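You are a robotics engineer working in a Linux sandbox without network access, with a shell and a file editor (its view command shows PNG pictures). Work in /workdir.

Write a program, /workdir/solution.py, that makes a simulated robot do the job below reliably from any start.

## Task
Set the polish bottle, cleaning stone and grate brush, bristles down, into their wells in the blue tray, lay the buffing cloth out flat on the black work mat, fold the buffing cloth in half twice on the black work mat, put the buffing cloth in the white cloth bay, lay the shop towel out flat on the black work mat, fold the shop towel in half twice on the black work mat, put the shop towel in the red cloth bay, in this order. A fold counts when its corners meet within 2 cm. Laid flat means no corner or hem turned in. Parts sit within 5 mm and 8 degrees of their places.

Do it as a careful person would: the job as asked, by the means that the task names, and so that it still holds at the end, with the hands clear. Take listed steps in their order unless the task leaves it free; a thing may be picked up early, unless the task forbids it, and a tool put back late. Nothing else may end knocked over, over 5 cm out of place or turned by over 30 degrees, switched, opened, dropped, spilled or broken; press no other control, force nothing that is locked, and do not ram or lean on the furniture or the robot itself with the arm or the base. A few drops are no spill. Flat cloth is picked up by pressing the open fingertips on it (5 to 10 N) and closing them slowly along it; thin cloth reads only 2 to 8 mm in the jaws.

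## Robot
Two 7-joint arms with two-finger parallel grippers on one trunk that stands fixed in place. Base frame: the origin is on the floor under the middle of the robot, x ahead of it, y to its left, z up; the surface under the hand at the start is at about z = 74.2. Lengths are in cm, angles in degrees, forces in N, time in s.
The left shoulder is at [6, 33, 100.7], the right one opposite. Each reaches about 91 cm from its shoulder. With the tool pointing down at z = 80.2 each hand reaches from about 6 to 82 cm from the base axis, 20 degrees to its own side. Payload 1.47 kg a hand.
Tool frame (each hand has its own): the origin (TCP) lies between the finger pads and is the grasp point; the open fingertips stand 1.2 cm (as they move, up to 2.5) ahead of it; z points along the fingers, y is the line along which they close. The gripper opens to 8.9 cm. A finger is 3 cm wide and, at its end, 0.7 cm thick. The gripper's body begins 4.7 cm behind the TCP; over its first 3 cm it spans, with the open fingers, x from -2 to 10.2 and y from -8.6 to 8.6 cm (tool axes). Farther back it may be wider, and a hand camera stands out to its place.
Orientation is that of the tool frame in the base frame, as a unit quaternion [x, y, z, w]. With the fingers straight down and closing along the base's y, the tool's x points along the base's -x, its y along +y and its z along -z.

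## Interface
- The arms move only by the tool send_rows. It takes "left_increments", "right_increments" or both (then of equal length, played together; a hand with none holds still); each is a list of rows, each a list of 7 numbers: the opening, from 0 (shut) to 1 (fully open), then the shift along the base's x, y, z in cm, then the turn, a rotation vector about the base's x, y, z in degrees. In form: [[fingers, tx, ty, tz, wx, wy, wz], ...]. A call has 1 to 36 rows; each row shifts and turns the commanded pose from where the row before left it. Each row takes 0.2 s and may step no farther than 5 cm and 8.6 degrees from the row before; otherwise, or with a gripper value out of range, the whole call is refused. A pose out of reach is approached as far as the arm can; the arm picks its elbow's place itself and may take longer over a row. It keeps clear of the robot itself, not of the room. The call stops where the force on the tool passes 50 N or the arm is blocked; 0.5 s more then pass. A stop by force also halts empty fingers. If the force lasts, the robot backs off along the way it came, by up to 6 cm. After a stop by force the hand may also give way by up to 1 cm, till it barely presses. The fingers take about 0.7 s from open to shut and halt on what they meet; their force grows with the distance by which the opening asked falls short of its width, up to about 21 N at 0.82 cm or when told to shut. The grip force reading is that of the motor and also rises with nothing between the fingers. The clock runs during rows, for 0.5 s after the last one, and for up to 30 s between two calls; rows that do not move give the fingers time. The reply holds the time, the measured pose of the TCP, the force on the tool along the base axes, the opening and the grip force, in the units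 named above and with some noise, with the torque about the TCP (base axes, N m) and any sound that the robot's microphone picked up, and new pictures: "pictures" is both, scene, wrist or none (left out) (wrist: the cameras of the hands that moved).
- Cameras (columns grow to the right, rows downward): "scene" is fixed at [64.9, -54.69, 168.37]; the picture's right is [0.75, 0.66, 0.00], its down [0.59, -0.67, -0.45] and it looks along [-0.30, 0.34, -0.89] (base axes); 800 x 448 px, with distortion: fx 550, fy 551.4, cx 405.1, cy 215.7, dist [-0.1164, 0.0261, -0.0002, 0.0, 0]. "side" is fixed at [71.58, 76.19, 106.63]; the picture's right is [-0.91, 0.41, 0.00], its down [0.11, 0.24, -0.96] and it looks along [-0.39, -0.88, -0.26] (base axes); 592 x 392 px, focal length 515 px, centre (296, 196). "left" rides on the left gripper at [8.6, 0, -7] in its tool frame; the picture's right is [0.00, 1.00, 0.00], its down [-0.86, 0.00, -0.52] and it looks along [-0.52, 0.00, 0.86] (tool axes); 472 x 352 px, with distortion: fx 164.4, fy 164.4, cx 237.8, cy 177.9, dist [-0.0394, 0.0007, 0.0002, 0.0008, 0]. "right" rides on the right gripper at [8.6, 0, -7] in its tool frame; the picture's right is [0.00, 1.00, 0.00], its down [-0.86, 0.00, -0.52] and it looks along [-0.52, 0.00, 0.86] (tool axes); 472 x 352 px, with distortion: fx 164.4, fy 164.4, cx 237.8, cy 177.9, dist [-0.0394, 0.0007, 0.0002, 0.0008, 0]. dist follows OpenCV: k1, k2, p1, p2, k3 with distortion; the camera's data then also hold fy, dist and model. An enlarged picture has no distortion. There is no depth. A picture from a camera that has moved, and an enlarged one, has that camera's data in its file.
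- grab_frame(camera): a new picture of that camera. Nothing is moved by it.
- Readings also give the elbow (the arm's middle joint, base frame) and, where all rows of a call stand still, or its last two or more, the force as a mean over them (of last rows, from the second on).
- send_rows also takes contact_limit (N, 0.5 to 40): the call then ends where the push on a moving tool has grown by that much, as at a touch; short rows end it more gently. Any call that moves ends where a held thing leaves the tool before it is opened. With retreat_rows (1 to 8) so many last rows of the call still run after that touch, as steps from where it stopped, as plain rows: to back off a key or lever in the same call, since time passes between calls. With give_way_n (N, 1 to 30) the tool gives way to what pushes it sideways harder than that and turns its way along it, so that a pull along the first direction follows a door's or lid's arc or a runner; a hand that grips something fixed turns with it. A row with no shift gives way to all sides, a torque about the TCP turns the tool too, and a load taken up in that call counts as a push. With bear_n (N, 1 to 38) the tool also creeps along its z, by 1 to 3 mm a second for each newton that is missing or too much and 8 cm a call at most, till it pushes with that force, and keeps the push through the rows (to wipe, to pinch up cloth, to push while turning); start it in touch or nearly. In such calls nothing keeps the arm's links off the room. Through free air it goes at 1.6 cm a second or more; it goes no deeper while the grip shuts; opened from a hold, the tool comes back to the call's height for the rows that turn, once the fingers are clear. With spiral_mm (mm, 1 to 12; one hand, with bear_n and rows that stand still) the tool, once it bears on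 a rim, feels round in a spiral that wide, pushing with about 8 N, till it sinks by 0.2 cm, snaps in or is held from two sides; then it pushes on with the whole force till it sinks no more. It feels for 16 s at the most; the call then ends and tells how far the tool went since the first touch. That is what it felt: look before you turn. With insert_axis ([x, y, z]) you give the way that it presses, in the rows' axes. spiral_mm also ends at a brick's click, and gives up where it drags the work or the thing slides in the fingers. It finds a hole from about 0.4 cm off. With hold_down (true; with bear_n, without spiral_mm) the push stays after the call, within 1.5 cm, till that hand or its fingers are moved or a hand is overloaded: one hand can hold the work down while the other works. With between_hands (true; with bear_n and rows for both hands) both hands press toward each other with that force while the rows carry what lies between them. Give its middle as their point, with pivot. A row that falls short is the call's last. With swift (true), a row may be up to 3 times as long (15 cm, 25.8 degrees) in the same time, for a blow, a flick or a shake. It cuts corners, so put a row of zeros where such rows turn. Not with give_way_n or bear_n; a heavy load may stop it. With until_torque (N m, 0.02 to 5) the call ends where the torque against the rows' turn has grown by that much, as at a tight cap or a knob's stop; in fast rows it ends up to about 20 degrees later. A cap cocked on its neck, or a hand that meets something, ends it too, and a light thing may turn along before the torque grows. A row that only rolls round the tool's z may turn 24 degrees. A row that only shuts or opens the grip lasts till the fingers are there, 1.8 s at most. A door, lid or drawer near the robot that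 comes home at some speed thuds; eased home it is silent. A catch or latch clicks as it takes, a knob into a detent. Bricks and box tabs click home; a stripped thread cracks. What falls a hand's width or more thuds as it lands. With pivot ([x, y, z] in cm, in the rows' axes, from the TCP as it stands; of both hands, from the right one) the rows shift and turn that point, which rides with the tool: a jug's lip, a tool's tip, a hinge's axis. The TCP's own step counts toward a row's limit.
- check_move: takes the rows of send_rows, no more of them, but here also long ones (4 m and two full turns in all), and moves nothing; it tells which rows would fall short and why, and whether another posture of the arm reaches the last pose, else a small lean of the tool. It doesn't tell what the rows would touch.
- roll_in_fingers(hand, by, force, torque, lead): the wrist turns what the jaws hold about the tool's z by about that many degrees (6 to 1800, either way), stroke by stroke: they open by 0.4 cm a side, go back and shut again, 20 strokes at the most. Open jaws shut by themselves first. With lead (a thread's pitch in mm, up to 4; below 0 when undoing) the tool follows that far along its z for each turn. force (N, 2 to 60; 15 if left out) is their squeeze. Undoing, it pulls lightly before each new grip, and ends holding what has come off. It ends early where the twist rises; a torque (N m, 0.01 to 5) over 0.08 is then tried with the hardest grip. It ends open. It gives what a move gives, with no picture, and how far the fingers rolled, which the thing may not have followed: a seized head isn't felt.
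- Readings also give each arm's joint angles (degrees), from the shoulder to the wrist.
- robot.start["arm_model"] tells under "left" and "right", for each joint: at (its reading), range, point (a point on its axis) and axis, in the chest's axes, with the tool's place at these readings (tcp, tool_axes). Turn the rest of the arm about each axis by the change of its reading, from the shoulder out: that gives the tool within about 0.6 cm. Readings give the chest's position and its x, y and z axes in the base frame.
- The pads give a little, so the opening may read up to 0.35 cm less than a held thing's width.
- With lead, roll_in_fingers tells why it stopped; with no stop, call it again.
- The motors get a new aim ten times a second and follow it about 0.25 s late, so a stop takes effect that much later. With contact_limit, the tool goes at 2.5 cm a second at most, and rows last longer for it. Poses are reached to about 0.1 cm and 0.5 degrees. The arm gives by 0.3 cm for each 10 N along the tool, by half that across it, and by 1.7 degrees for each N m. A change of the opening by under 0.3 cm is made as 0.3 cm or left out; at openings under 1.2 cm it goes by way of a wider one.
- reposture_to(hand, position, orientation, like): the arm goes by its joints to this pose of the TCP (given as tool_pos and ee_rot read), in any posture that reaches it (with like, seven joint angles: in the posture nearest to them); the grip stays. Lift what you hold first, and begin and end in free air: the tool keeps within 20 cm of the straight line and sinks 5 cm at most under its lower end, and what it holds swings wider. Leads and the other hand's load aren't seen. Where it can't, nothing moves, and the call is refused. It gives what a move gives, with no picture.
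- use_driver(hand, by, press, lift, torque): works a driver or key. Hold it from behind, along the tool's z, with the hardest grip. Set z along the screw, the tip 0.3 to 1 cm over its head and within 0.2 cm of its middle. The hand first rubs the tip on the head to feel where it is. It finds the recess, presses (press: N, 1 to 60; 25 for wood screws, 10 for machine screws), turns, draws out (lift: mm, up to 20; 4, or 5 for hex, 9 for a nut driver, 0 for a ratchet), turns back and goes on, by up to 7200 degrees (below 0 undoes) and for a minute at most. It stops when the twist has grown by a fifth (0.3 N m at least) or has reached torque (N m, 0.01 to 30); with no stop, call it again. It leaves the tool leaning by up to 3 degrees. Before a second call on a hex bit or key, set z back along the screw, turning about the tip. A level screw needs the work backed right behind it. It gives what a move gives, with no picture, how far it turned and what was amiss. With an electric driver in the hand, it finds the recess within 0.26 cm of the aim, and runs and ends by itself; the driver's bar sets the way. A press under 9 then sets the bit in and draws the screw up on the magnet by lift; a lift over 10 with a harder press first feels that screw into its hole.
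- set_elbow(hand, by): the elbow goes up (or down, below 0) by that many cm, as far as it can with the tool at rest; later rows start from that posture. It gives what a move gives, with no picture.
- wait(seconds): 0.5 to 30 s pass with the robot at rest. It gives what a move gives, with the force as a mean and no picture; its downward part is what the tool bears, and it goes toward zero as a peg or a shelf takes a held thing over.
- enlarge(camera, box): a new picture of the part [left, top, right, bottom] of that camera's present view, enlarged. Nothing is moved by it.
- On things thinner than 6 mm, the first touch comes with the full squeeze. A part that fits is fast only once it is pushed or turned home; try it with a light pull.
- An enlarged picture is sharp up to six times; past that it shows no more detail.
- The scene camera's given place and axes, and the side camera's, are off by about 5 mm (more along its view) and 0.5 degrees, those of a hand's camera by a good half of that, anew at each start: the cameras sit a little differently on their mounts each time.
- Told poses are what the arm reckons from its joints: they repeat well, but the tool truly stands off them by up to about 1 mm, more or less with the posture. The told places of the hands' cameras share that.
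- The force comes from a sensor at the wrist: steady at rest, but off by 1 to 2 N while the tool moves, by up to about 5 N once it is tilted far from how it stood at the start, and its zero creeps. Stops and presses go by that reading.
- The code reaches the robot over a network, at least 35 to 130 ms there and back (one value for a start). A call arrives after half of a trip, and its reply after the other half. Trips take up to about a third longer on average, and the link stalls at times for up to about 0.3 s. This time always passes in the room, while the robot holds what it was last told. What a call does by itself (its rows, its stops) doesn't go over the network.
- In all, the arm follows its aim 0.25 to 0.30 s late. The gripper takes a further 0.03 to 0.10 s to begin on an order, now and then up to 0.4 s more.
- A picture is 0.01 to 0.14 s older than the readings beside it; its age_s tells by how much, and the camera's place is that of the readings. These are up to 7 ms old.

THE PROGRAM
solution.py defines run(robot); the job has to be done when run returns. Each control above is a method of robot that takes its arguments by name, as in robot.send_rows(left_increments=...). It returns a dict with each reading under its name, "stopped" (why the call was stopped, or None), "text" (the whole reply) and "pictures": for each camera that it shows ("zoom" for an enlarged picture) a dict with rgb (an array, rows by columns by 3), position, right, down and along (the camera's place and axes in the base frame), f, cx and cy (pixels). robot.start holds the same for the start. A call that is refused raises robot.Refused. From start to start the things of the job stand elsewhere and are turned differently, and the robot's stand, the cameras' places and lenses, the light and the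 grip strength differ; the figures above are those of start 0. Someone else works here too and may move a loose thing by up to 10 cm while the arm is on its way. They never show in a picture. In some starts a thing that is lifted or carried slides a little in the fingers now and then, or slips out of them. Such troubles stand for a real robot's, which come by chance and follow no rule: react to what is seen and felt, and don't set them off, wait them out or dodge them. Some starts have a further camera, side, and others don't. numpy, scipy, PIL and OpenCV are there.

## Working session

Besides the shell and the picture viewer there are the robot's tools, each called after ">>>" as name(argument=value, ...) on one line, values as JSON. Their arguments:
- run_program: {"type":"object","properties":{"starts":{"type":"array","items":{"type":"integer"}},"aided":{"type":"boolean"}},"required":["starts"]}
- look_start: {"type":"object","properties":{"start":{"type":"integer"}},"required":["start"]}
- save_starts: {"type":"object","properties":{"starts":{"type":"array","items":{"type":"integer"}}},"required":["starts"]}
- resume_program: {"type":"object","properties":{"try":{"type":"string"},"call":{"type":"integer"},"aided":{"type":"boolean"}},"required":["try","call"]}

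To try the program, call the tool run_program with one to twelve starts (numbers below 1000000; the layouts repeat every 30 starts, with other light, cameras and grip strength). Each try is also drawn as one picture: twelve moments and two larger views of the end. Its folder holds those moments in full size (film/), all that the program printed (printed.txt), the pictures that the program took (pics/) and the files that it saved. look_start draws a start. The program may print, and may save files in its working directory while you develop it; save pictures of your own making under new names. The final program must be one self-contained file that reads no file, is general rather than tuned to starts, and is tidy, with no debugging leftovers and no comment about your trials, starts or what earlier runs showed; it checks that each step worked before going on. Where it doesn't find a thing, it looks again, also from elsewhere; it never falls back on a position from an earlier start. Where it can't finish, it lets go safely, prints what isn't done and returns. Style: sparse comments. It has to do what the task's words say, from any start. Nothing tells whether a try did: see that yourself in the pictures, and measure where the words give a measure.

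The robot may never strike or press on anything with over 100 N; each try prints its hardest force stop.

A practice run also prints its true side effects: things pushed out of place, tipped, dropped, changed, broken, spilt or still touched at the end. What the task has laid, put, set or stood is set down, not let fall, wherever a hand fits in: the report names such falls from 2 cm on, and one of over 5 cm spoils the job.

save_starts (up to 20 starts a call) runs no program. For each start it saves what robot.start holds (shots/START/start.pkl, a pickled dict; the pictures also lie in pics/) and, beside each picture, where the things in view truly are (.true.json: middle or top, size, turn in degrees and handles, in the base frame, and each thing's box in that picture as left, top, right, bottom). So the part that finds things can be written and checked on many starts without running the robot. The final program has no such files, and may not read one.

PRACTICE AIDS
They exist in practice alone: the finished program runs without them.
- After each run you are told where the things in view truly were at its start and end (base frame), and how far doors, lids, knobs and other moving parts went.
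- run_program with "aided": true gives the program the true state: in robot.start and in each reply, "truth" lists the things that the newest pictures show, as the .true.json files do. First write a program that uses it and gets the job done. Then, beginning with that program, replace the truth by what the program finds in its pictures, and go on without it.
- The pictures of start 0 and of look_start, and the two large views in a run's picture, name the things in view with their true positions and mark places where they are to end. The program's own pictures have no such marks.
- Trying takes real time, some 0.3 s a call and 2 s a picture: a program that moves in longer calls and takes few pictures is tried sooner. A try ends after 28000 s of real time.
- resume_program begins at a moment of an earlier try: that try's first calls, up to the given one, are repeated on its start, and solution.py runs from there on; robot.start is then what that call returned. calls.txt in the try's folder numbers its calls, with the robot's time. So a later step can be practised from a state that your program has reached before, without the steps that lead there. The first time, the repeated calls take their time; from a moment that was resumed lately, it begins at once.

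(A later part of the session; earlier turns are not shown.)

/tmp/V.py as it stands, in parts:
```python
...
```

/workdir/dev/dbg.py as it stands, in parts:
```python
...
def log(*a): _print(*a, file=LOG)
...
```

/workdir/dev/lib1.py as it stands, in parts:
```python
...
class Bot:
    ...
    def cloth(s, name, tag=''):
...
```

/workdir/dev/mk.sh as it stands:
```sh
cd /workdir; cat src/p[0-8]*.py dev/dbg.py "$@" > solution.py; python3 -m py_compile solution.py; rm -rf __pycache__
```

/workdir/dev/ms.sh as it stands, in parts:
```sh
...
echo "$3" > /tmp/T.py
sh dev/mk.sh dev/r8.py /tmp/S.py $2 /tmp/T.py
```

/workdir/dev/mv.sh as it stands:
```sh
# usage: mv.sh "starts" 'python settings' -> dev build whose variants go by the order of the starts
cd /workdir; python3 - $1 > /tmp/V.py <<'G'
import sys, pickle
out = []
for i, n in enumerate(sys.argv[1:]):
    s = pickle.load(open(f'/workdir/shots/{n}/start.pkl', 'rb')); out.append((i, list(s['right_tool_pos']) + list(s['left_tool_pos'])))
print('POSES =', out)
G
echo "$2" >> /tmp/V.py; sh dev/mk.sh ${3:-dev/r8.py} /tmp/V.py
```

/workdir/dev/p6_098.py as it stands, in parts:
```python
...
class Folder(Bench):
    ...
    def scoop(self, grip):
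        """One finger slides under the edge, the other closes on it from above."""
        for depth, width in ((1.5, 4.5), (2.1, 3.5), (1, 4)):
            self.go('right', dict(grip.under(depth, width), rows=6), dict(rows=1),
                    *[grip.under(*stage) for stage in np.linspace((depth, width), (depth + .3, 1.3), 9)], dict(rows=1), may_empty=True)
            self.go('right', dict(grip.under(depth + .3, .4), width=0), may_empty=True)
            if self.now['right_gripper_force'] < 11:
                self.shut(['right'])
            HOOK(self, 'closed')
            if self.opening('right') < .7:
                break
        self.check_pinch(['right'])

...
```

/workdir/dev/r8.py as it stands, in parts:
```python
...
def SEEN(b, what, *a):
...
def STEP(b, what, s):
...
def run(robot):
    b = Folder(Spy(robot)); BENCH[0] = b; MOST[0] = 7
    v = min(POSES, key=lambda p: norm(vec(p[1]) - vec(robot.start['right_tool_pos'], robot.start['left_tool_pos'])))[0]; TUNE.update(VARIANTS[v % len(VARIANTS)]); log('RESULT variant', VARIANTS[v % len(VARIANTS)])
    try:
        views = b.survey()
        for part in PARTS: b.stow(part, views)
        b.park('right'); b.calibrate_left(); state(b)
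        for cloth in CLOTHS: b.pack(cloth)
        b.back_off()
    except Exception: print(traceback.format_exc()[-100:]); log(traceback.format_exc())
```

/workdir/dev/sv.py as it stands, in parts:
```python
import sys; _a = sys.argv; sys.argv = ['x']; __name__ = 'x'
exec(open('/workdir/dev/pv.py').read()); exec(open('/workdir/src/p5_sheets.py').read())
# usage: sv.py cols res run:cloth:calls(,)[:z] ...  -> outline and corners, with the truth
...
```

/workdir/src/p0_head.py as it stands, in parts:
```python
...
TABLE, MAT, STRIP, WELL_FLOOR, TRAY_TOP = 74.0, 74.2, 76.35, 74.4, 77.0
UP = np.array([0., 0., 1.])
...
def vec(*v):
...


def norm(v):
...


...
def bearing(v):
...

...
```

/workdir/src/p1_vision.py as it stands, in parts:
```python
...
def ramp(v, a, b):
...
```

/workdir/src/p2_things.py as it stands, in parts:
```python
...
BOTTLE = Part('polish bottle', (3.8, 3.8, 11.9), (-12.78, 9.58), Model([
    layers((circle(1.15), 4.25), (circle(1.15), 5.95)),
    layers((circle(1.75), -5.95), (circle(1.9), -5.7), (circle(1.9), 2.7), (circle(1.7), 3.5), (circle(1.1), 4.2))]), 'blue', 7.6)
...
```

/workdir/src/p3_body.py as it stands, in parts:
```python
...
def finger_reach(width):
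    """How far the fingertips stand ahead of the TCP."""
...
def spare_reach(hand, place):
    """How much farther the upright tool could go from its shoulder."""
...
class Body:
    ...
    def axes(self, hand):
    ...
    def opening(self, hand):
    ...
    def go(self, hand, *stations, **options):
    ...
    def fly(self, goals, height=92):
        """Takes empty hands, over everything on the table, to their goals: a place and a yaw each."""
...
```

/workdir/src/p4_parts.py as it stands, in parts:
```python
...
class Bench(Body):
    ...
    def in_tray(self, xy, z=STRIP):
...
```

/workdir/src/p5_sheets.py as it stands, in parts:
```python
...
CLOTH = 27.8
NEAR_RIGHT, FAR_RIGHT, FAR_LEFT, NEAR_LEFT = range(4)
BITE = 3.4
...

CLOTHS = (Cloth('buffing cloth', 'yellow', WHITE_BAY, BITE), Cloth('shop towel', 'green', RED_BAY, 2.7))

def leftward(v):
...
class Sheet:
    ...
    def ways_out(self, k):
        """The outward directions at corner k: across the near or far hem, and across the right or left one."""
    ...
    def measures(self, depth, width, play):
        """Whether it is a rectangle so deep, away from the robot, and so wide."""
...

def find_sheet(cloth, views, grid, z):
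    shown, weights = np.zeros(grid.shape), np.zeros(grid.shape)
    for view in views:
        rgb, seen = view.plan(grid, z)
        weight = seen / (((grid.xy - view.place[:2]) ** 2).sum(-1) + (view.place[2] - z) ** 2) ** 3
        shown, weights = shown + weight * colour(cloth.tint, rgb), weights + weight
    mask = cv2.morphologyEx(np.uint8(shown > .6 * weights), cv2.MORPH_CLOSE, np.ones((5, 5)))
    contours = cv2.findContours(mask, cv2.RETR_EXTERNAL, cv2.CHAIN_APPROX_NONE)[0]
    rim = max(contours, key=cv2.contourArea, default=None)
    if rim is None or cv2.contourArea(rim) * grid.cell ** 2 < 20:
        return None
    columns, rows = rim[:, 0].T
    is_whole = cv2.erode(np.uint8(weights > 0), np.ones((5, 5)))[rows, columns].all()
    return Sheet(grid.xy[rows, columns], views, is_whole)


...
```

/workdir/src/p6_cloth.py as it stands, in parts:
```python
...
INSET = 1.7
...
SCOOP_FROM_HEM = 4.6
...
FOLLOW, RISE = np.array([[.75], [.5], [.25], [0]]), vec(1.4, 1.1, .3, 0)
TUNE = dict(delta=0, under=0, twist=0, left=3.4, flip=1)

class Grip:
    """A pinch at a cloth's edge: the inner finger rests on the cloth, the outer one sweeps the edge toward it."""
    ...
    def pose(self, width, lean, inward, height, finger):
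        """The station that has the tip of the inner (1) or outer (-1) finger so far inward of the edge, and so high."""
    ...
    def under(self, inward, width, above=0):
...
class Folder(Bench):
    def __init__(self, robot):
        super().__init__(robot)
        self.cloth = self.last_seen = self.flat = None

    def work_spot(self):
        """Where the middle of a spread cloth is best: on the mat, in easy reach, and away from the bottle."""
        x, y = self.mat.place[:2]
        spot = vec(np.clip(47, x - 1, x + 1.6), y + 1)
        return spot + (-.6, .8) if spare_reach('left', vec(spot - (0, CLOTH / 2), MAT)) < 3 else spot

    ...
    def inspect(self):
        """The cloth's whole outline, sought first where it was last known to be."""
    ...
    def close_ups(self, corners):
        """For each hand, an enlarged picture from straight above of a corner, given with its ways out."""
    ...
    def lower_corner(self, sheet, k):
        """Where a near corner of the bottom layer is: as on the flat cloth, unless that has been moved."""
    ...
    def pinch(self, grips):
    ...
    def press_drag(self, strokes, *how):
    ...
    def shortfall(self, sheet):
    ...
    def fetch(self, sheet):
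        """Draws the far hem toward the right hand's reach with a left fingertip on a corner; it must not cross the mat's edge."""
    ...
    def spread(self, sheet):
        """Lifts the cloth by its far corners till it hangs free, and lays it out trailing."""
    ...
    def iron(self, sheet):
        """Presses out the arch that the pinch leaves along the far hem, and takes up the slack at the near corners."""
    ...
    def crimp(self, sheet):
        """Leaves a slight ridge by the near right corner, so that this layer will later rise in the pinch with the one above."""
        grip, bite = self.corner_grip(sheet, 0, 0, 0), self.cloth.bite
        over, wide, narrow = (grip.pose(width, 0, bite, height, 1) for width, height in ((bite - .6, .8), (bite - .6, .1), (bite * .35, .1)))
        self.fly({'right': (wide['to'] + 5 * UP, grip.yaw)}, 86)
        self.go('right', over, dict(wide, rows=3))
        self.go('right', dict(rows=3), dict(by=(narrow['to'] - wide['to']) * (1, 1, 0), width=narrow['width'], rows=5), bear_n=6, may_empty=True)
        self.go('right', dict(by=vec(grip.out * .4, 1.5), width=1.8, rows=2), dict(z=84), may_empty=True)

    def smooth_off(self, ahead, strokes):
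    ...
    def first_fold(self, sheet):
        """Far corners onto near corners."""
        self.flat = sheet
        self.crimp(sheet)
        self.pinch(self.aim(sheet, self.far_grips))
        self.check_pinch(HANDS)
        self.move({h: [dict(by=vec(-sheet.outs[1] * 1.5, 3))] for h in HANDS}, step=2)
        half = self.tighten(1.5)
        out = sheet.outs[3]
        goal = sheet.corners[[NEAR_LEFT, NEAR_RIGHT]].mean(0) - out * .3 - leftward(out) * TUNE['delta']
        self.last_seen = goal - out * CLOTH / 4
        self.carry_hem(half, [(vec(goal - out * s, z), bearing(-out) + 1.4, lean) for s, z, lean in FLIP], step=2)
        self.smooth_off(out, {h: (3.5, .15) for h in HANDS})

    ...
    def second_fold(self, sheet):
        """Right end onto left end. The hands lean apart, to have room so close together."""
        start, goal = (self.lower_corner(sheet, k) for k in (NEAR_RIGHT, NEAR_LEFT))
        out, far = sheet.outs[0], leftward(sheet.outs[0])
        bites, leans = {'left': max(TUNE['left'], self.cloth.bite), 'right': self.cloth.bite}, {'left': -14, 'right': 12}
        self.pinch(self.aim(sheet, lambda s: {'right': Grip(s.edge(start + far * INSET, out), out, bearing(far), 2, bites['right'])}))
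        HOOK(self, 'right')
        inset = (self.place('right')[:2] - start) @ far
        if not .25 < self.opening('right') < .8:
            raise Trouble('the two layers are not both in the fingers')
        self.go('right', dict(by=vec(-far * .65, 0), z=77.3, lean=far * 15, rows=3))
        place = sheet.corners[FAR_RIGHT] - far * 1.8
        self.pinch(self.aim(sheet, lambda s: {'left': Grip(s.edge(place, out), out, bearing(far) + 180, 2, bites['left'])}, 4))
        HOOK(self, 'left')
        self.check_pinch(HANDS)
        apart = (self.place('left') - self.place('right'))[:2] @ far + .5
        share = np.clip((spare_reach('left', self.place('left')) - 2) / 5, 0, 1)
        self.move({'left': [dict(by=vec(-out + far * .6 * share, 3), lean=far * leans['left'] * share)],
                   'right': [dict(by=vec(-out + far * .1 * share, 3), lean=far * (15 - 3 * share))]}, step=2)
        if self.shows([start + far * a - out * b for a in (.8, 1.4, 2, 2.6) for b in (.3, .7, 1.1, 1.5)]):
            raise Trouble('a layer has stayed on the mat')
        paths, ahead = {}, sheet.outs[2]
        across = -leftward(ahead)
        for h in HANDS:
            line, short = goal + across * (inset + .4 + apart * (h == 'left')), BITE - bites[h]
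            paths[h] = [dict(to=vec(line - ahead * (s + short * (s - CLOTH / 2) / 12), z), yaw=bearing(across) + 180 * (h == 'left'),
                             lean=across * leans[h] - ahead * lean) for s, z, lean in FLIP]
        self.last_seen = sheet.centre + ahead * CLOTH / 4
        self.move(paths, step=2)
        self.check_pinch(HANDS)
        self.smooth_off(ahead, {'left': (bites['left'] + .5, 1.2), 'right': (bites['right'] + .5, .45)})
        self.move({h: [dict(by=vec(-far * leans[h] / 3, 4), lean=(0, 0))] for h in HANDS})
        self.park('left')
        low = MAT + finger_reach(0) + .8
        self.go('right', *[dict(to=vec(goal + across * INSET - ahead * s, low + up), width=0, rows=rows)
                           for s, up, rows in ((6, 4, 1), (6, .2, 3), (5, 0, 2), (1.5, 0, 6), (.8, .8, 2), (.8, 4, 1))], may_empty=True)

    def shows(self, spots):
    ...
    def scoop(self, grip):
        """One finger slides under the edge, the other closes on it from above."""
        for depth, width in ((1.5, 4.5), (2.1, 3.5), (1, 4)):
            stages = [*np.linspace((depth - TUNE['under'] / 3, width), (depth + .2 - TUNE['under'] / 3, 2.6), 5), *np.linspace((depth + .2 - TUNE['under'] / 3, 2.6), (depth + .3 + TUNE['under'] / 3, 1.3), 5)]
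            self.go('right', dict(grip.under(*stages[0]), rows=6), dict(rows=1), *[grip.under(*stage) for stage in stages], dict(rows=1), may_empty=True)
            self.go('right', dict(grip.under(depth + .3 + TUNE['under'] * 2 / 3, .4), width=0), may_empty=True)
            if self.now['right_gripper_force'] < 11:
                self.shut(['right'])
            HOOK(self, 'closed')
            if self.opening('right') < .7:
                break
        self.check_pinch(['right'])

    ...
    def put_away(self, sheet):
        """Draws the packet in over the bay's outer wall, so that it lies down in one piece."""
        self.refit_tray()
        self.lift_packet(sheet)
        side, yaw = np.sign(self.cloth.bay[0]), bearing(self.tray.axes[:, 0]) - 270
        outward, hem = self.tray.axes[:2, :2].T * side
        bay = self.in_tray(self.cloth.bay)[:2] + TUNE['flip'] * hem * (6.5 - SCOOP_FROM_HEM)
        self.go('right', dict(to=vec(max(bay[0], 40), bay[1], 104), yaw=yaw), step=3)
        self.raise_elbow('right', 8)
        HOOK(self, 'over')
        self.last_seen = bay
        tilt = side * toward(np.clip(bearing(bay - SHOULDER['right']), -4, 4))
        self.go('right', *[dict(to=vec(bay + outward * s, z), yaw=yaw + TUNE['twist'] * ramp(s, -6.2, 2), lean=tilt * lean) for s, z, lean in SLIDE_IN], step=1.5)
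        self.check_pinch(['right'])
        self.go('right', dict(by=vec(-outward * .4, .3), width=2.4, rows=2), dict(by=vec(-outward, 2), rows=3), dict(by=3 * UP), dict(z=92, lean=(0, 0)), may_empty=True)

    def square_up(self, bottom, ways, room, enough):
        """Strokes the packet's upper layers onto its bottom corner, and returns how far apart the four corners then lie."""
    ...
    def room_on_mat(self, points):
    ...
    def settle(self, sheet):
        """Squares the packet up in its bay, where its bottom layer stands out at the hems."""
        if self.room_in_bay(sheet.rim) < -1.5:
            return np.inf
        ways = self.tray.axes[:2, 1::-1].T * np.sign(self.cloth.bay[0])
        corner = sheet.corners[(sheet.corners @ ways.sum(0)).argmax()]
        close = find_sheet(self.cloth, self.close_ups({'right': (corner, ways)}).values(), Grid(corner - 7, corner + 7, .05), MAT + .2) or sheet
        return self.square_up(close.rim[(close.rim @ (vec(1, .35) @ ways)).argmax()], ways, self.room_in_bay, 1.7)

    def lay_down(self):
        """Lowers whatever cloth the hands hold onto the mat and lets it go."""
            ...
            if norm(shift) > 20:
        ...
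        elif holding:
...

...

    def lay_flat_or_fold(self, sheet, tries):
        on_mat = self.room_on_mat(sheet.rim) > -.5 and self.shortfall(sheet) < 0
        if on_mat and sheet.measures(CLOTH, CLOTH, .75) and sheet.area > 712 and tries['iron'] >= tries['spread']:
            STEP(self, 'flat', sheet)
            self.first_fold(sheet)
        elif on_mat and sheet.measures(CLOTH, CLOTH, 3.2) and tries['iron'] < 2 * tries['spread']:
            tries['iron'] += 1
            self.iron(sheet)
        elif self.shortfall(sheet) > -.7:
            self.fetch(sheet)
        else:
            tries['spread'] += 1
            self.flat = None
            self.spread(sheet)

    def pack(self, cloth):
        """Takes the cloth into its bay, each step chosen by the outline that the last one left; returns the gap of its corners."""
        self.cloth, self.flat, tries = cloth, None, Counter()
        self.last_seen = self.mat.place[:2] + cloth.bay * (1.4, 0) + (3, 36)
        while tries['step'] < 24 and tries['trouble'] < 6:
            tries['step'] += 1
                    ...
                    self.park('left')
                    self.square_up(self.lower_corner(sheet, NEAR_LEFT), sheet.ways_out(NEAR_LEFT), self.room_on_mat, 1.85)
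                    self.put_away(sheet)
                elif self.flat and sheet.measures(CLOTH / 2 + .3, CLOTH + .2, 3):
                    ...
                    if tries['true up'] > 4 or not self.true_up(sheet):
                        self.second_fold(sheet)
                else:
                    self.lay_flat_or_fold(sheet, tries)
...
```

```bash
cd /workdir; cp src/p6_cloth.py dev/p6_101.py; python3 - <<'E'
import re
p='src/p6_cloth.py'; s=open(p).read()
def rep(a,b,n=1):
    global s
    assert s.count(a)>=1,a
    s=s.replace(a,b)
rep("TUNE = dict(delta=0, under=0, twist=0, left=3.4, flip=1)","TUNE = dict(flip=1, bite=3.4)")
rep("""        spot = vec(np.clip(47, x - 1, x + 1.6), y + 1)
        return spot + (-.6, .8) if spare_reach('left', vec(spot - (0, CLOTH / 2), MAT)) < 3 else spot""",
"""        spot = vec(np.clip(47, x - 1, x + 1.6), y + 2.2)
        return spot - (.6, 0) if spare_reach('left', vec(spot - (0, CLOTH / 2), MAT)) < 3 else spot""")
rep("""        over, wide, narrow = (grip.pose(width, 0, bite, height, 1) for width, height in ((bite - .6, .8), (bite - .6, .1), (bite * .35, .1)))
        self.fly({'right': (wide['to'] + 5 * UP, grip.yaw)}, 86)
        self.go('right', over, dict(wide, rows=3))
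        self.go('right', dict(rows=3), dict(by=(narrow['to'] - wide['to']) * (1, 1, 0), width=narrow['width'], rows=5), bear_n=6, may_empty=True)
        self.go('right', dict(by=vec(grip.out * .4, 1.5), width=1.8, rows=2), dict(z=84), may_empty=True)
""","""        over, wide, narrow = (grip.pose(width, 0, BITE, height, 1) for width, height in ((2.8, .8), (2.8, .1), (1.2, .1)))
        self.fly({'right': (wide['to'] + 5 * UP, grip.yaw)}, 86)
        if bite < BITE:
            self.pinch({'right': Grip(grip.edge, grip.out, grip.yaw, 1, bite)})
        else:
            self.go('right', over, dict(wide, rows=3))
            self.go('right', dict(rows=3), dict(by=(narrow['to'] - wide['to']) * (1, 1, 0), width=1.2, rows=5), bear_n=6, may_empty=True)
        self.go('right', dict(by=vec(grip.out * .4, 1.5), width=1.8, rows=2), dict(z=84, lean=(0, 0)), may_empty=True)
""")
rep(" - leftward(out) * TUNE['delta']","")
rep("{'left': max(TUNE['left'], self.cloth.bite), 'right': self.cloth.bite}","{'left': BITE, 'right': self.cloth.bite}")
rep("if not .25 < self.opening('right') < .8:","if not (.2 if bites['right'] < BITE else .25) < self.opening('right') < .7:")
rep("goal + across * (inset + .4 + apart * (h == 'left')), BITE - bites[h]","goal + across * (inset + .4 - (BITE - bites['right']) / 2 + apart * (h == 'left')), BITE - bites[h]")
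rep("short * (s - CLOTH / 2) / 12","short * (s - CLOTH / 2) / 18")
rep("""        low = MAT + finger_reach(0) + .8
        self.go('right', *[dict(to=vec(goal + across * INSET - ahead * s, low + up), width=0, rows=rows)
                           for s, up, rows in ((6, 4, 1), (6, .2, 3), (5, 0, 2), (1.5, 0, 6), (.8, .8, 2), (.8, 4, 1))], may_empty=True)
""","""        if bites['right'] == BITE:
            low = MAT + finger_reach(0) + .8
            self.go('right', *[dict(to=vec(goal + across * INSET - ahead * s, low + up), width=0, rows=rows)
                               for s, up, rows in ((6, 4, 1), (6, .2, 3), (5, 0, 2), (1.5, 0, 6), (.8, .8, 2), (.8, 4, 1))], may_empty=True)
""")
rep("""            stages = [*np.linspace((depth - TUNE['under'] / 3, width), (depth + .2 - TUNE['under'] / 3, 2.6), 5), *np.linspace((depth + .2 - TUNE['under'] / 3, 2.6), (depth + .3 + TUNE['under'] / 3, 1.3), 5)]
""","""            stages = np.linspace((depth, width), (depth + .3, 1.3), 9)
""")
rep("grip.under(depth + .3 + TUNE['under'] * 2 / 3, .4)","grip.under(depth + .3, .4)")
rep("yaw=yaw + TUNE['twist'] * ramp(s, -6.2, 2), ","")
rep("TUNE['flip'] * hem * (6.5 - SCOOP_FROM_HEM)","TUNE['flip'] * hem * (6 - SCOOP_FROM_HEM)")
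rep("""        if on_mat and sheet.measures(CLOTH, CLOTH, .75) and sheet.area > 712 and tries['iron'] >= tries['spread']:""",
"""        well_placed = abs(bearing(sheet.outs[1])) < 3 and norm(sheet.centre - self.work_spot()) < 1.5
        on_mat = on_mat and (well_placed or tries['spread'] > 3) and sheet.corners[NEAR_RIGHT][1] > self.in_tray(BOTTLE.well)[1] + 8.6
        if on_mat and sheet.is_flat() and tries['iron'] >= min(tries['spread'], 1):""")
rep("""                    self.square_up(self.lower_corner(sheet, NEAR_LEFT), sheet.ways_out(NEAR_LEFT), self.room_on_mat, 1.85)
""","""                    if cloth.bite == BITE:
                        self.square_up(self.lower_corner(sheet, NEAR_LEFT), sheet.ways_out(NEAR_LEFT), self.room_on_mat, 1.85)
                    else:
                        self.close_ups({'right': (self.lower_corner(sheet, NEAR_LEFT), sheet.ways_out(NEAR_LEFT))})
""")
rep("""                        self.second_fold(sheet)
""","""                        tries['true up'] = 4
                        self.second_fold(sheet)
""")
rep("""            self.flat = None
            self.spread(sheet)""","""            tries['true up'], self.flat = 0, None
            self.spread(sheet)""")
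i=s.index("        ways = self.tray.axes[:2, 1::-1].T * np.sign(self.cloth.bay[0])"); j=s.index("    def lay_down")
s=s[:i]+"""        ways = self.tray.axes[:2, 1::-1].T * np.sign(self.cloth.bay[0]) * [[TUNE['flip']], [1]]
        corner = sheet.corners[(sheet.corners @ ways.sum(0)).argmax()]
        self.close_ups({'right': (corner, ways)})
        shift = vec(2.2, 1) if TUNE['flip'] > 0 else vec(-2.7, -1)
        spot = corner - (vec(4.8, 4.5) if TUNE['flip'] > 0 else vec(5, 3.5)) @ ways
        SEEN(self, 'ways', ways, spot)
        yaw = bearing(self.tray.axes[:, 0]) - 270
        self.fly({'right': (vec(max(spot[0], 30), spot[1], 90), yaw)}, 90)
        self.press_drag({'right': ([(spot, 1.2), (spot, .3)], yaw)}, {'right': shift @ ways}, 4, (-15 * (spot[0] < 32), 0))
        self.go('right', dict(to=vec(max(spot[0], 32), spot[1], 90), lean=(0, 0)))
        sheet = self.inspect()
        STEP(self, 'square', sheet)
        self.close_ups({'right': (corner, ways)})
        return 0

"""+s[j:]
open(p,'w').write(s)
p='src/p5_sheets.py'; s=open(p).read()
rep("RED_BAY, 2.7)","RED_BAY, 1.7)")
rep("""

def find_sheet(""","""
    def is_flat(self):
        return self.measures(CLOTH + .5, CLOTH + .5, 1.25) and self.gaps.max() < 1.05 and self.area > 712


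def find_sheet(""")
open(p,'w').write(s)
p='dev/r8.py'; s=open(p).read()
rep("log('RESULT variant', VARIANTS[v % len(VARIANTS)])","log('RESULT variant', VARIANTS[v % len(VARIANTS)]); CLOTHS[0].bite = TUNE['bite']")
open(p,'w').write(s)
E
grep -n "RESULT green flat\|RESULT yellow flat" -A1 099_start*/log.txt runs/099*/log.txt 2>/dev/null | cut -c1-220 | head -60; ls; ls shots | head -50 | tr '\n' ' '
```

```text
runs/099_start0/log.txt:267:RESULT yellow flat #101 open 1.0 top 74.7 [[28.3,4.7,74.4],[27.7,-23.1,74.3],[55.8,-24.1,74.3],[56.2,3.5,74.3]]
runs/099_start0/log.txt-268-RESULT   seen area 737 sides [27.7 27.6 27.8 27.5] gaps [0.1 0.4 0.4 0.1] corners [[27.9,-23.0],[55.6,-24.3],[56.2,3.3],[28.4,4.5]]
--
runs/099_start0/log.txt:577:RESULT green flat #281 open 0.98 top 76.5 [[27.3,4.1,74.3],[29.3,-23.7,74.5],[55.8,-23.3,74.3],[55.4,4.5,74.3]]
runs/099_start0/log.txt-578-RESULT   seen area 737 sides [27.4 27.9 28.5 27.9] gaps [0.4 0.7 0.4 0.3] corners [[28.8,-23.7],[56.2,-23.7],[55.6,4.2],[27.1,4.2]]
--
runs/099_start10/log.txt:270:RESULT yellow flat #104 open 1.0 top 74.7 [[35.3,14.7,74.3],[35.3,-13.0,74.3],[63.2,-13.9,74.3],[63.2,13.6,74.3]]
runs/099_start10/log.txt-271-RESULT   seen area 733 sides [27.6 27.4 27.7 27.4] gaps [0.2 0.3 0.4 0.2] corners [[35.4,-12.8],[63.0,-14.1],[63.2,13.3],[35.6,14.6]]
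--
runs/099_start10/log.txt:580:RESULT green flat #282 open 1.0 top 75.1 [[34.8,13.4,74.3],[35.1,-14.5,74.6],[63.1,-13.8,74.3],[62.8,13.2,74.3]]
runs/099_start10/log.txt-581-RESULT   seen area 760 sides [28.5 27.1 28.4 28. ] gaps [0.2 0.4 0.5 0.2] corners [[34.8,-14.7],[63.4,-14.0],[63.1,13.1],[34.7,13.3]]
--
runs/099_start12/log.txt:266:RESULT yellow flat #100 open 1.0 top 74.7 [[35.8,15.0,74.4],[35.2,-12.7,74.3],[63.2,-13.9,74.3],[63.7,13.6,74.3]]
runs/099_start12/log.txt-267-RESULT   seen area 743 sides [27.8 27.6 28.1 27.7] gaps [0.1 0.4 0.6 0.3] corners [[35.3,-12.6],[63.0,-14.1],[64.0,13.5],[35.9,15.1]]
--
runs/099_start12/log.txt:596:RESULT green flat #290 open 0.99 top 75.6 [[36.1,14.6,74.3],[36.0,-13.5,74.6],[63.2,-13.9,74.4],[63.2,14.0,74.3]]
runs/099_start12/log.txt-597-RESULT   seen area 749 sides [27.3 28.2 27.7 28.4] gaps [0.2 0.2 0.6 0.2] corners [[35.8,-13.6],[63.1,-14.4],[63.6,13.8],[35.9,14.8]]
--
runs/099_start16/log.txt:265:RESULT yellow flat #99 open 1.0 top 74.8 [[28.0,15.1,74.3],[27.6,-13.0,74.3],[55.7,-13.8,74.3],[55.7,13.6,74.3]]
runs/099_start16/log.txt-266-RESULT   seen area 749 sides [27.8 27.5 27.9 27.9] gaps [0.2 0.4 0.6 0.2] corners [[27.8,-12.9],[55.6,-13.9],[55.7,13.6],[27.8,15.0]]
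--
runs/099_start16/log.txt:545:RESULT green flat #257 open 1.0 top 74.8 [[27.9,14.1,74.3],[27.7,-14.0,74.6],[55.8,-14.2,74.3],[55.9,13.6,74.3]]
runs/099_start16/log.txt-546-RESULT   seen area 772 sides [28.4 27.9 28.5 28.2] gaps [0.1 0.3 0.3 0.2] corners [[27.5,-14.2],[55.9,-14.4],[56.1,13.5],[27.5,14.0]]
--
runs/099_start17/log.txt:267:RESULT yellow flat #101 open 1.0 top 74.7 [[35.1,5.6,74.3],[34.6,-22.0,74.3],[62.6,-23.0,74.3],[62.6,4.4,74.3]]
runs/099_start17/log.txt-268-RESULT   seen area 736 sides [27.7 27.4 27.6 27.4] gaps [0.1 0.3 0.6 0.3] corners [[34.7,-21.9],[62.4,-23.1],[62.7,4.3],[35.1,5.6]]
--
runs/099_start18/log.txt:333:RESULT yellow flat #121 open 0.99 top 74.8 [[35.5,15.1,74.3],[35.1,-12.7,74.3],[63.1,-13.9,74.3],[63.4,13.7,74.3]]
runs/099_start18/log.txt-334-RESULT   seen area 737 sides [27.5 27.6 27.7 27.6] gaps [0.1 0.4 0.5 0.2] corners [[35.3,-12.5],[62.8,-14.1],[63.3,13.5],[35.6,15.2]]
--
runs/099_start18/log.txt:641:RESULT green flat #296 open 0.99 top 75.5 [[35.2,12.5,74.3],[37.6,-15.3,74.7],[64.9,-12.9,74.3],[63.3,14.0,74.3]]
runs/099_start18/log.txt-642-RESULT   seen area 750 sides [27.9 27.5 28.4 28.3] gaps [0.1 0.6 0.3 0.3] corners [[37.3,-15.5],[65.1,-13.6],[63.5,13.9],[35.1,12.7]]
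--
runs/099_start19/log.txt:269:RESULT yellow flat #103 open 1.0 top 74.8 [[27.7,10.1,74.5],[27.5,-17.9,74.3],[55.5,-18.6,74.3],[55.4,8.8,74.3]]
runs/099_start19/log.txt-270-RESULT   seen area 738 sides [27.8 27.3 28.  27.6] gaps [0.2 0.4 0.5 0.2] corners [[27.4,-17.8],[55.2,-18.7],[55.5,8.5],[27.6,9.9]]
--
runs/099_start19/log.txt:610:RESULT green flat #298 open 1.0 top 74.8 [[27.1,8.9,74.3],[27.6,-19.0,74.6],[55.3,-18.5,74.3],[55.0,8.9,74.3]]
runs/099_start19/log.txt-611-RESULT   seen area 765 sides [28.5 27.7 28.5 28.1] gaps [0.2 0.7 0.5 0.2] corners [[27.1,-19.3],[55.6,-19.0],[55.3,8.8],[26.8,8.8]]
--
runs/099_start25/log.txt:290:RESULT yellow flat #112 open 1.0 top 74.7 [[40.6,15.1,74.3],[40.1,-12.8,74.3],[68.1,-13.9,74.3],[68.3,13.9,74.3]]
runs/099_start25/log.txt-291-RESULT   seen area 743 sides [27.8 27.6 27.9 27.8] gaps [0.2 0.4 0.5 0.2] corners [[40.1,-12.8],[67.9,-14.1],[68.6,13.5],[40.8,15.0]]
--
runs/099_start25/log.txt:759:RESULT green flat #401 open 0.99 top 75.6 [[41.1,14.8,74.3],[40.9,-13.0,74.7],[67.6,-13.6,74.3],[68.1,14.1,74.4]]
runs/099_start25/log.txt-760-RESULT   seen area 749 sides [27.2 28.3 27.3 28.2] gaps [0.1 0.6 0.5 0.2] corners [[40.6,-13.4],[67.8,-14.6],[68.3,13.7],[41.1,14.9]]
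--
runs/099_start26/log.txt:268:RESULT yellow flat #102 open 0.99 top 74.8 [[27.9,15.1,74.3],[27.6,-12.9,74.3],[55.6,-13.7,74.3],[55.6,13.8,74.3]]
runs/099_start26/log.txt-269-RESULT   seen area 737 sides [27.7 27.1 27.9 27.5] gaps [0.1 0.4 0.6 0.2] corners [[27.7,-12.6],[55.4,-13.7],[55.9,13.3],[28.1,14.9]]
--
runs/099_start26/log.txt:530:RESULT green flat #255 open 1.0 top 74.9 [[27.4,14.1,74.3],[28.1,-13.8,74.6],[55.6,-13.5,74.3],[55.2,13.9,74.3]]
runs/099_start26/log.txt-531-RESULT   seen area 754 sides [28.2 27.3 28.3 28.1] gaps [0.1 0.6 0.4 0.3] corners [[27.9,-13.9],[56.2,-13.7],[55.6,13.5],[27.3,14.2]]
--
runs/099_start3/log.txt:673:RESULT yellow flat #211 open 1.0 top 74.8 [[40.5,15.0,74.5],[40.3,-13.0,74.3],[68.2,-13.9,74.3],[68.4,13.6,74.3]]
runs/099_start3/log.txt-674-RESULT   seen area 734 sides [27.6 27.4 27.9 27.5] gaps [0.  0.4 0.5 0.2] corners [[40.5,-12.7],[68.1,-13.9],[68.7,13.4],[40.8,14.8]]
--
runs/099_start3/log.txt:1012:RESULT green flat #406 open 0.99 top 75.6 [[40.6,12.3,74.3],[42.4,-15.1,74.6],[69.5,-13.4,74.3],[68.5,14.0,74.3]]
runs/099_start3/log.txt-1013-RESULT   seen area 745 sides [27.7 28.  28.4 27.7] gaps [0.2 1.  0.5 0.3] corners [[42.2,-15.3],[69.9,-14.2],[69.1,13.8],[40.8,12.4]]
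--
runs/099_start6/log.txt:336:RESULT yellow flat #122 open 1.0 top 74.7 [[28.2,5.1,74.3],[27.7,-22.9,74.3],[55.8,-23.8,74.3],[55.9,3.6,74.3]]
runs/099_start6/log.txt-337-RESULT   seen area 743 sides [27.9 27.4 27.5 27.8] gaps [0.2 0.4 0.4 0.2] corners [[27.8,-22.7],[55.7,-23.9],[55.7,3.5],[28.3,5.1]]
--
dev
pics
runs
shots
solution.py
src
start0
view
0 1 10 11 12 13 14 15 16 17 18 19 2 20 21 22 23 24 25 26 27 28 29 3 4 5 6 7 8 9 
```

```bash
cd /workdir; for n in 0 12 18 25 3 16; do echo == $n; awk '/pack \(shop/{f=1} f&&/^(fetch|spread|iron|first_fold| -> inspect|      true)/{print substr($0,1,200)} f&&/^first_fold/{exit}' runs/099_start$n/log.txt | uniq | tail -7; done
```

```text
== 0
spread ([area 696 corners [[30.5, 11.9], [57.7, 4.6], [65.2, 30.1], [40.9, 37.2]] sides [28.12 26.6  25.26 27.35] gaps [0.22 0.49 0.21 0.22]])
      true [[28.7,3.8,74.3],[30.9,-23.4,74.5],[56.2,-23.3,74.3],[55.9,4.0,74.3]] d [27.3 25.3 27.3 27.2 38.6 37.1] open 0.94 top 76.9
 -> inspect [area 704 corners [[30.2, -23.4], [56.8, -24.0], [56.0, 3.7], [28.6, 3.8]] sides [26.59 27.79 27.4  27.2 ] gaps [0.49 0.98 0.4  0.21]]
iron ([area 704 corners [[30.2, -23.4], [56.8, -24.0], [56.0, 3.7], [28.6, 3.8]] sides [26.59 27.79 27.4  27.2 ] gaps [0.49 0.98 0.4  0.21]])
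      true [[27.3,4.1,74.3],[29.3,-23.7,74.5],[55.8,-23.3,74.3],[55.4,4.5,74.3]] d [27.9 26.5 27.8 28.1 39.5 38.4] open 0.98 top 76.5
 -> inspect [area 737 corners [[28.8, -23.7], [56.2, -23.7], [55.6, 4.2], [27.1, 4.2]] sides [27.38 27.91 28.48 27.94] gaps [0.35 0.67 0.37 0.34]]
first_fold ([area 737 corners [[28.8, -23.7], [56.2, -23.7], [55.6, 4.2], [27.1, 4.2]] sides [27.38 27.91 28.48 27.94] gaps [0.35 0.67 0.37 0.34]])
== 12
iron ([area 736 corners [[38.3, -15.6], [65.1, -13.9], [64.4, 14.0], [35.8, 12.5]] sides [26.78 27.85 28.58 28.23] gaps [0.16 0.26 0.36 0.25]])
      true [[35.3,12.6,74.3],[37.5,-15.4,74.6],[65.3,-13.0,74.3],[63.5,14.1,74.3]] d [28.1 27.9 27.2 28.2 39.4 39.3] open 1.0 top 75.6
 -> inspect [area 755 corners [[37.3, -15.6], [65.4, -13.6], [63.7, 14.0], [35.1, 12.6]] sides [28.18 27.74 28.73 28.33] gaps [0.15 0.55 0.22 0.28]]
spread ([area 755 corners [[37.3, -15.6], [65.4, -13.6], [63.7, 14.0], [35.1, 12.6]] sides [28.18 27.74 28.73 28.33] gaps [0.15 0.55 0.22 0.28]])
      true [[36.1,14.6,74.3],[36.0,-13.5,74.6],[63.2,-13.9,74.4],[63.2,14.0,74.3]] d [28.1 27.2 27.9 27.1 39.3 38.7] open 0.99 top 75.6
 -> inspect [area 749 corners [[35.8, -13.6], [63.1, -14.4], [63.6, 13.8], [35.9, 14.8]] sides [27.31 28.17 27.7  28.39] gaps [0.16 0.22 0.55 0.24]]
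first_fold ([area 749 corners [[35.8, -13.6], [63.1, -14.4], [63.6, 13.8], [35.9, 14.8]] sides [27.31 28.17 27.7  28.39] gaps [0.16 0.22 0.55 0.24]])
== 18
spread ([area 611 corners [[31.8, 19.9], [56.3, 13.9], [65.3, 40.4], [44.1, 44.5]] sides [25.21 27.98 21.6  27.58] gaps [0.43 1.6  0.69 0.25]])
      true [[36.6,12.4,74.3],[38.9,-14.8,74.7],[64.3,-12.7,74.3],[62.8,13.7,74.3]] d [27.3 25.5 26.4 26.2 37.4 37.2] open 0.93 top 75.9
 -> inspect [area 713 corners [[38.7, -15.1], [65.3, -13.7], [63.2, 13.8], [36.4, 12.6]] sides [26.69 27.54 26.75 27.85] gaps [0.15 0.58 0.63 0.35]]
iron ([area 713 corners [[38.7, -15.1], [65.3, -13.7], [63.2, 13.8], [36.4, 12.6]] sides [26.69 27.54 26.75 27.85] gaps [0.15 0.58 0.63 0.35]])
      true [[35.2,12.5,74.3],[37.6,-15.3,74.7],[64.9,-12.9,74.3],[63.3,14.0,74.3]] d [27.9 27.4 26.9 28.1 39.1 39. ] open 0.99 top 75.5
 -> inspect [area 750 corners [[37.3, -15.5], [65.1, -13.6], [63.5, 13.9], [35.1, 12.7]] sides [27.89 27.53 28.44 28.32] gaps [0.14 0.59 0.27 0.28]]
first_fold ([area 750 corners [[37.3, -15.5], [65.1, -13.6], [63.5, 13.9], [35.1, 12.7]] sides [27.89 27.53 28.44 28.32] gaps [0.14 0.59 0.27 0.28]])
== 25
iron ([area 782 corners [[37.3, -13.0], [65.9, -14.3], [66.6, 13.6], [38.2, 15.5]] sides [28.63 27.99 28.5  28.53] gaps [0.27 0.87 0.28 0.23]])
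      true [[37.8,15.5,74.3],[36.8,-12.6,74.7],[64.7,-13.7,74.3],[65.9,13.9,74.3]] d [28.1 27.9 27.6 28.1 39.7 39.4] open 1.0 top 74.9
 -> inspect [area 782 corners [[36.7, -12.9], [65.2, -14.3], [66.1, 13.7], [37.8, 15.6]] sides [28.63 28.11 28.38 28.52] gaps [0.24 0.88 0.35 0.15]]
spread ([area 782 corners [[36.7, -12.9], [65.2, -14.3], [66.1, 13.7], [37.8, 15.6]] sides [28.63 28.11 28.38 28.52] gaps [0.24 0.88 0.35 0.15]])
      true [[41.1,14.8,74.3],[40.9,-13.0,74.7],[67.6,-13.6,74.3],[68.1,14.1,74.4]] d [27.8 26.7 27.7 27.  38.8 38.4] open 0.99 top 75.6
 -> inspect [area 749 corners [[40.6, -13.4], [67.8, -14.6], [68.3, 13.7], [41.1, 14.9]] sides [27.24 28.32 27.28 28.25] gaps [0.15 0.58 0.47 0.24]]
first_fold ([area 749 corners [[40.6, -13.4], [67.8, -14.6], [68.3, 13.7], [41.1, 14.9]] sides [27.24 28.32 27.28 28.25] gaps [0.15 0.58 0.47 0.24]])
== 3
spread ([area 581 corners [[33.8, 18.0], [56.0, 14.7], [66.3, 39.5], [44.7, 43.5]] sides [22.46 26.89 22.   27.75] gaps [0.45 0.49 0.75 0.35]])
      true [[42.3,12.3,74.4],[44.0,-14.9,74.6],[69.5,-13.4,74.3],[68.2,13.9,74.3]] d [27.3 25.5 27.3 25.9 37.4 37.6] open 0.93 top 75.7
 -> inspect [area 697 corners [[43.8, -15.1], [70.0, -14.1], [68.6, 13.5], [42.7, 12.1]] sides [26.15 27.7  25.92 27.16] gaps [0.17 1.04 0.45 0.19]]
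iron ([area 697 corners [[43.8, -15.1], [70.0, -14.1], [68.6, 13.5], [42.7, 12.1]] sides [26.15 27.7  25.92 27.16] gaps [0.17 1.04 0.45 0.19]])
      true [[40.6,12.3,74.3],[42.4,-15.1,74.6],[69.5,-13.4,74.3],[68.5,14.0,74.3]] d [27.5 27.2 27.4 28.  38.7 39.1] open 0.99 top 75.6
 -> inspect [area 745 corners [[42.2, -15.3], [69.9, -14.2], [69.1, 13.8], [40.8, 12.4]] sides [27.73 28.02 28.39 27.72] gaps [0.19 0.97 0.47 0.32]]
first_fold ([area 745 corners [[42.2, -15.3], [69.9, -14.2], [69.1, 13.8], [40.8, 12.4]] sides [27.73 28.02 28.39 27.72] gaps [0.19 0.97 0.47 0.32]])
== 16
spread ([area 712 corners [[27.7, 17.4], [55.1, 17.2], [55.8, 44.4], [29.6, 44.9]] sides [27.4  27.2  26.15 27.53] gaps [0.18 0.15 0.24 0.02]])
      true [[29.2,13.9,74.3],[28.7,-13.8,74.6],[55.7,-14.1,74.3],[55.7,13.8,74.3]] d [27.7 27.  27.9 26.5 38.6 38.6] open 0.97 top 75.5
 -> inspect [area 733 corners [[28.6, -14.0], [55.7, -14.5], [55.9, 13.5], [29.1, 13.7]] sides [27.17 28.06 26.84 27.78] gaps [0.22 0.15 0.41 0.23]]
iron ([area 733 corners [[28.6, -14.0], [55.7, -14.5], [55.9, 13.5], [29.1, 13.7]] sides [27.17 28.06 26.84 27.78] gaps [0.22 0.15 0.41 0.23]])
      true [[27.9,14.1,74.3],[27.7,-14.0,74.6],[55.8,-14.2,74.3],[55.9,13.6,74.3]] d [28.1 28.1 27.8 28.  39.7 39.5] open 1.0 top 74.8
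 -> inspect [area 772 corners [[27.5, -14.2], [55.9, -14.4], [56.1, 13.5], [27.5, 14.0]] sides [28.36 27.92 28.53 28.22] gaps [0.15 0.35 0.33 0.22]]
first_fold ([area 772 corners [[27.5, -14.2], [55.9, -14.4], [56.1, 13.5], [27.5, 14.0]] sides [28.36 27.92 28.53 28.22] gaps [0.15 0.35 0.33 0.22]])
```

```bash
cd /workdir; python3 - <<'E'
p='src/p6_cloth.py'; s=open(p).read()
i=s.index("    def lay_flat_or_fold"); j=s.index("    def pack(")
s=s[:i]+'''    def lay_flat_or_fold(self, sheet, tries):
        on_mat = self.room_on_mat(sheet.rim) > -.5 and self.shortfall(sheet) < 0
        clear_of_bottle = sheet.corners[NEAR_RIGHT][1] > self.in_tray(BOTTLE.well)[1] + 8.6
        square = abs(bearing(-sheet.outs[3])) < 2.5 and norm(sheet.centre - self.work_spot()) < 1.6
        in_place = on_mat and clear_of_bottle and (square or tries['spread'] > 2)
        if in_place and sheet.is_flat() and tries['iron']:
            STEP(self, 'flat', sheet)
            tries['true up'] = 0
            self.first_fold(sheet)
        elif in_place and sheet.measures(CLOTH, CLOTH, 3.2) and tries['iron'] < 2:
            tries['iron'] += 1
            self.iron(sheet)
        elif self.shortfall(sheet) > -.7:
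            self.fetch(sheet)
        else:
            tries['spread'] += 1
            tries['iron'], self.flat = 0, None
            self.spread(sheet)

'''+s[j:]
open(p,'w').write(s)
E
sh dev/mv.sh "1 2 4 5 7 8 11 13 14 15 20 21" "VARIANTS=[dict(flip=-1,bite=2.1),dict(flip=1,bite=2.1),dict(flip=-1,bite=3.4),dict(flip=-1,bite=2.1),dict(flip=1,bite=2.1),dict(flip=-1,bite=3.4)]"; python3 dev/mock.py 2>&1 | tail -5
```

```text
0
True
2.121320343559642
0
calls [293]
```

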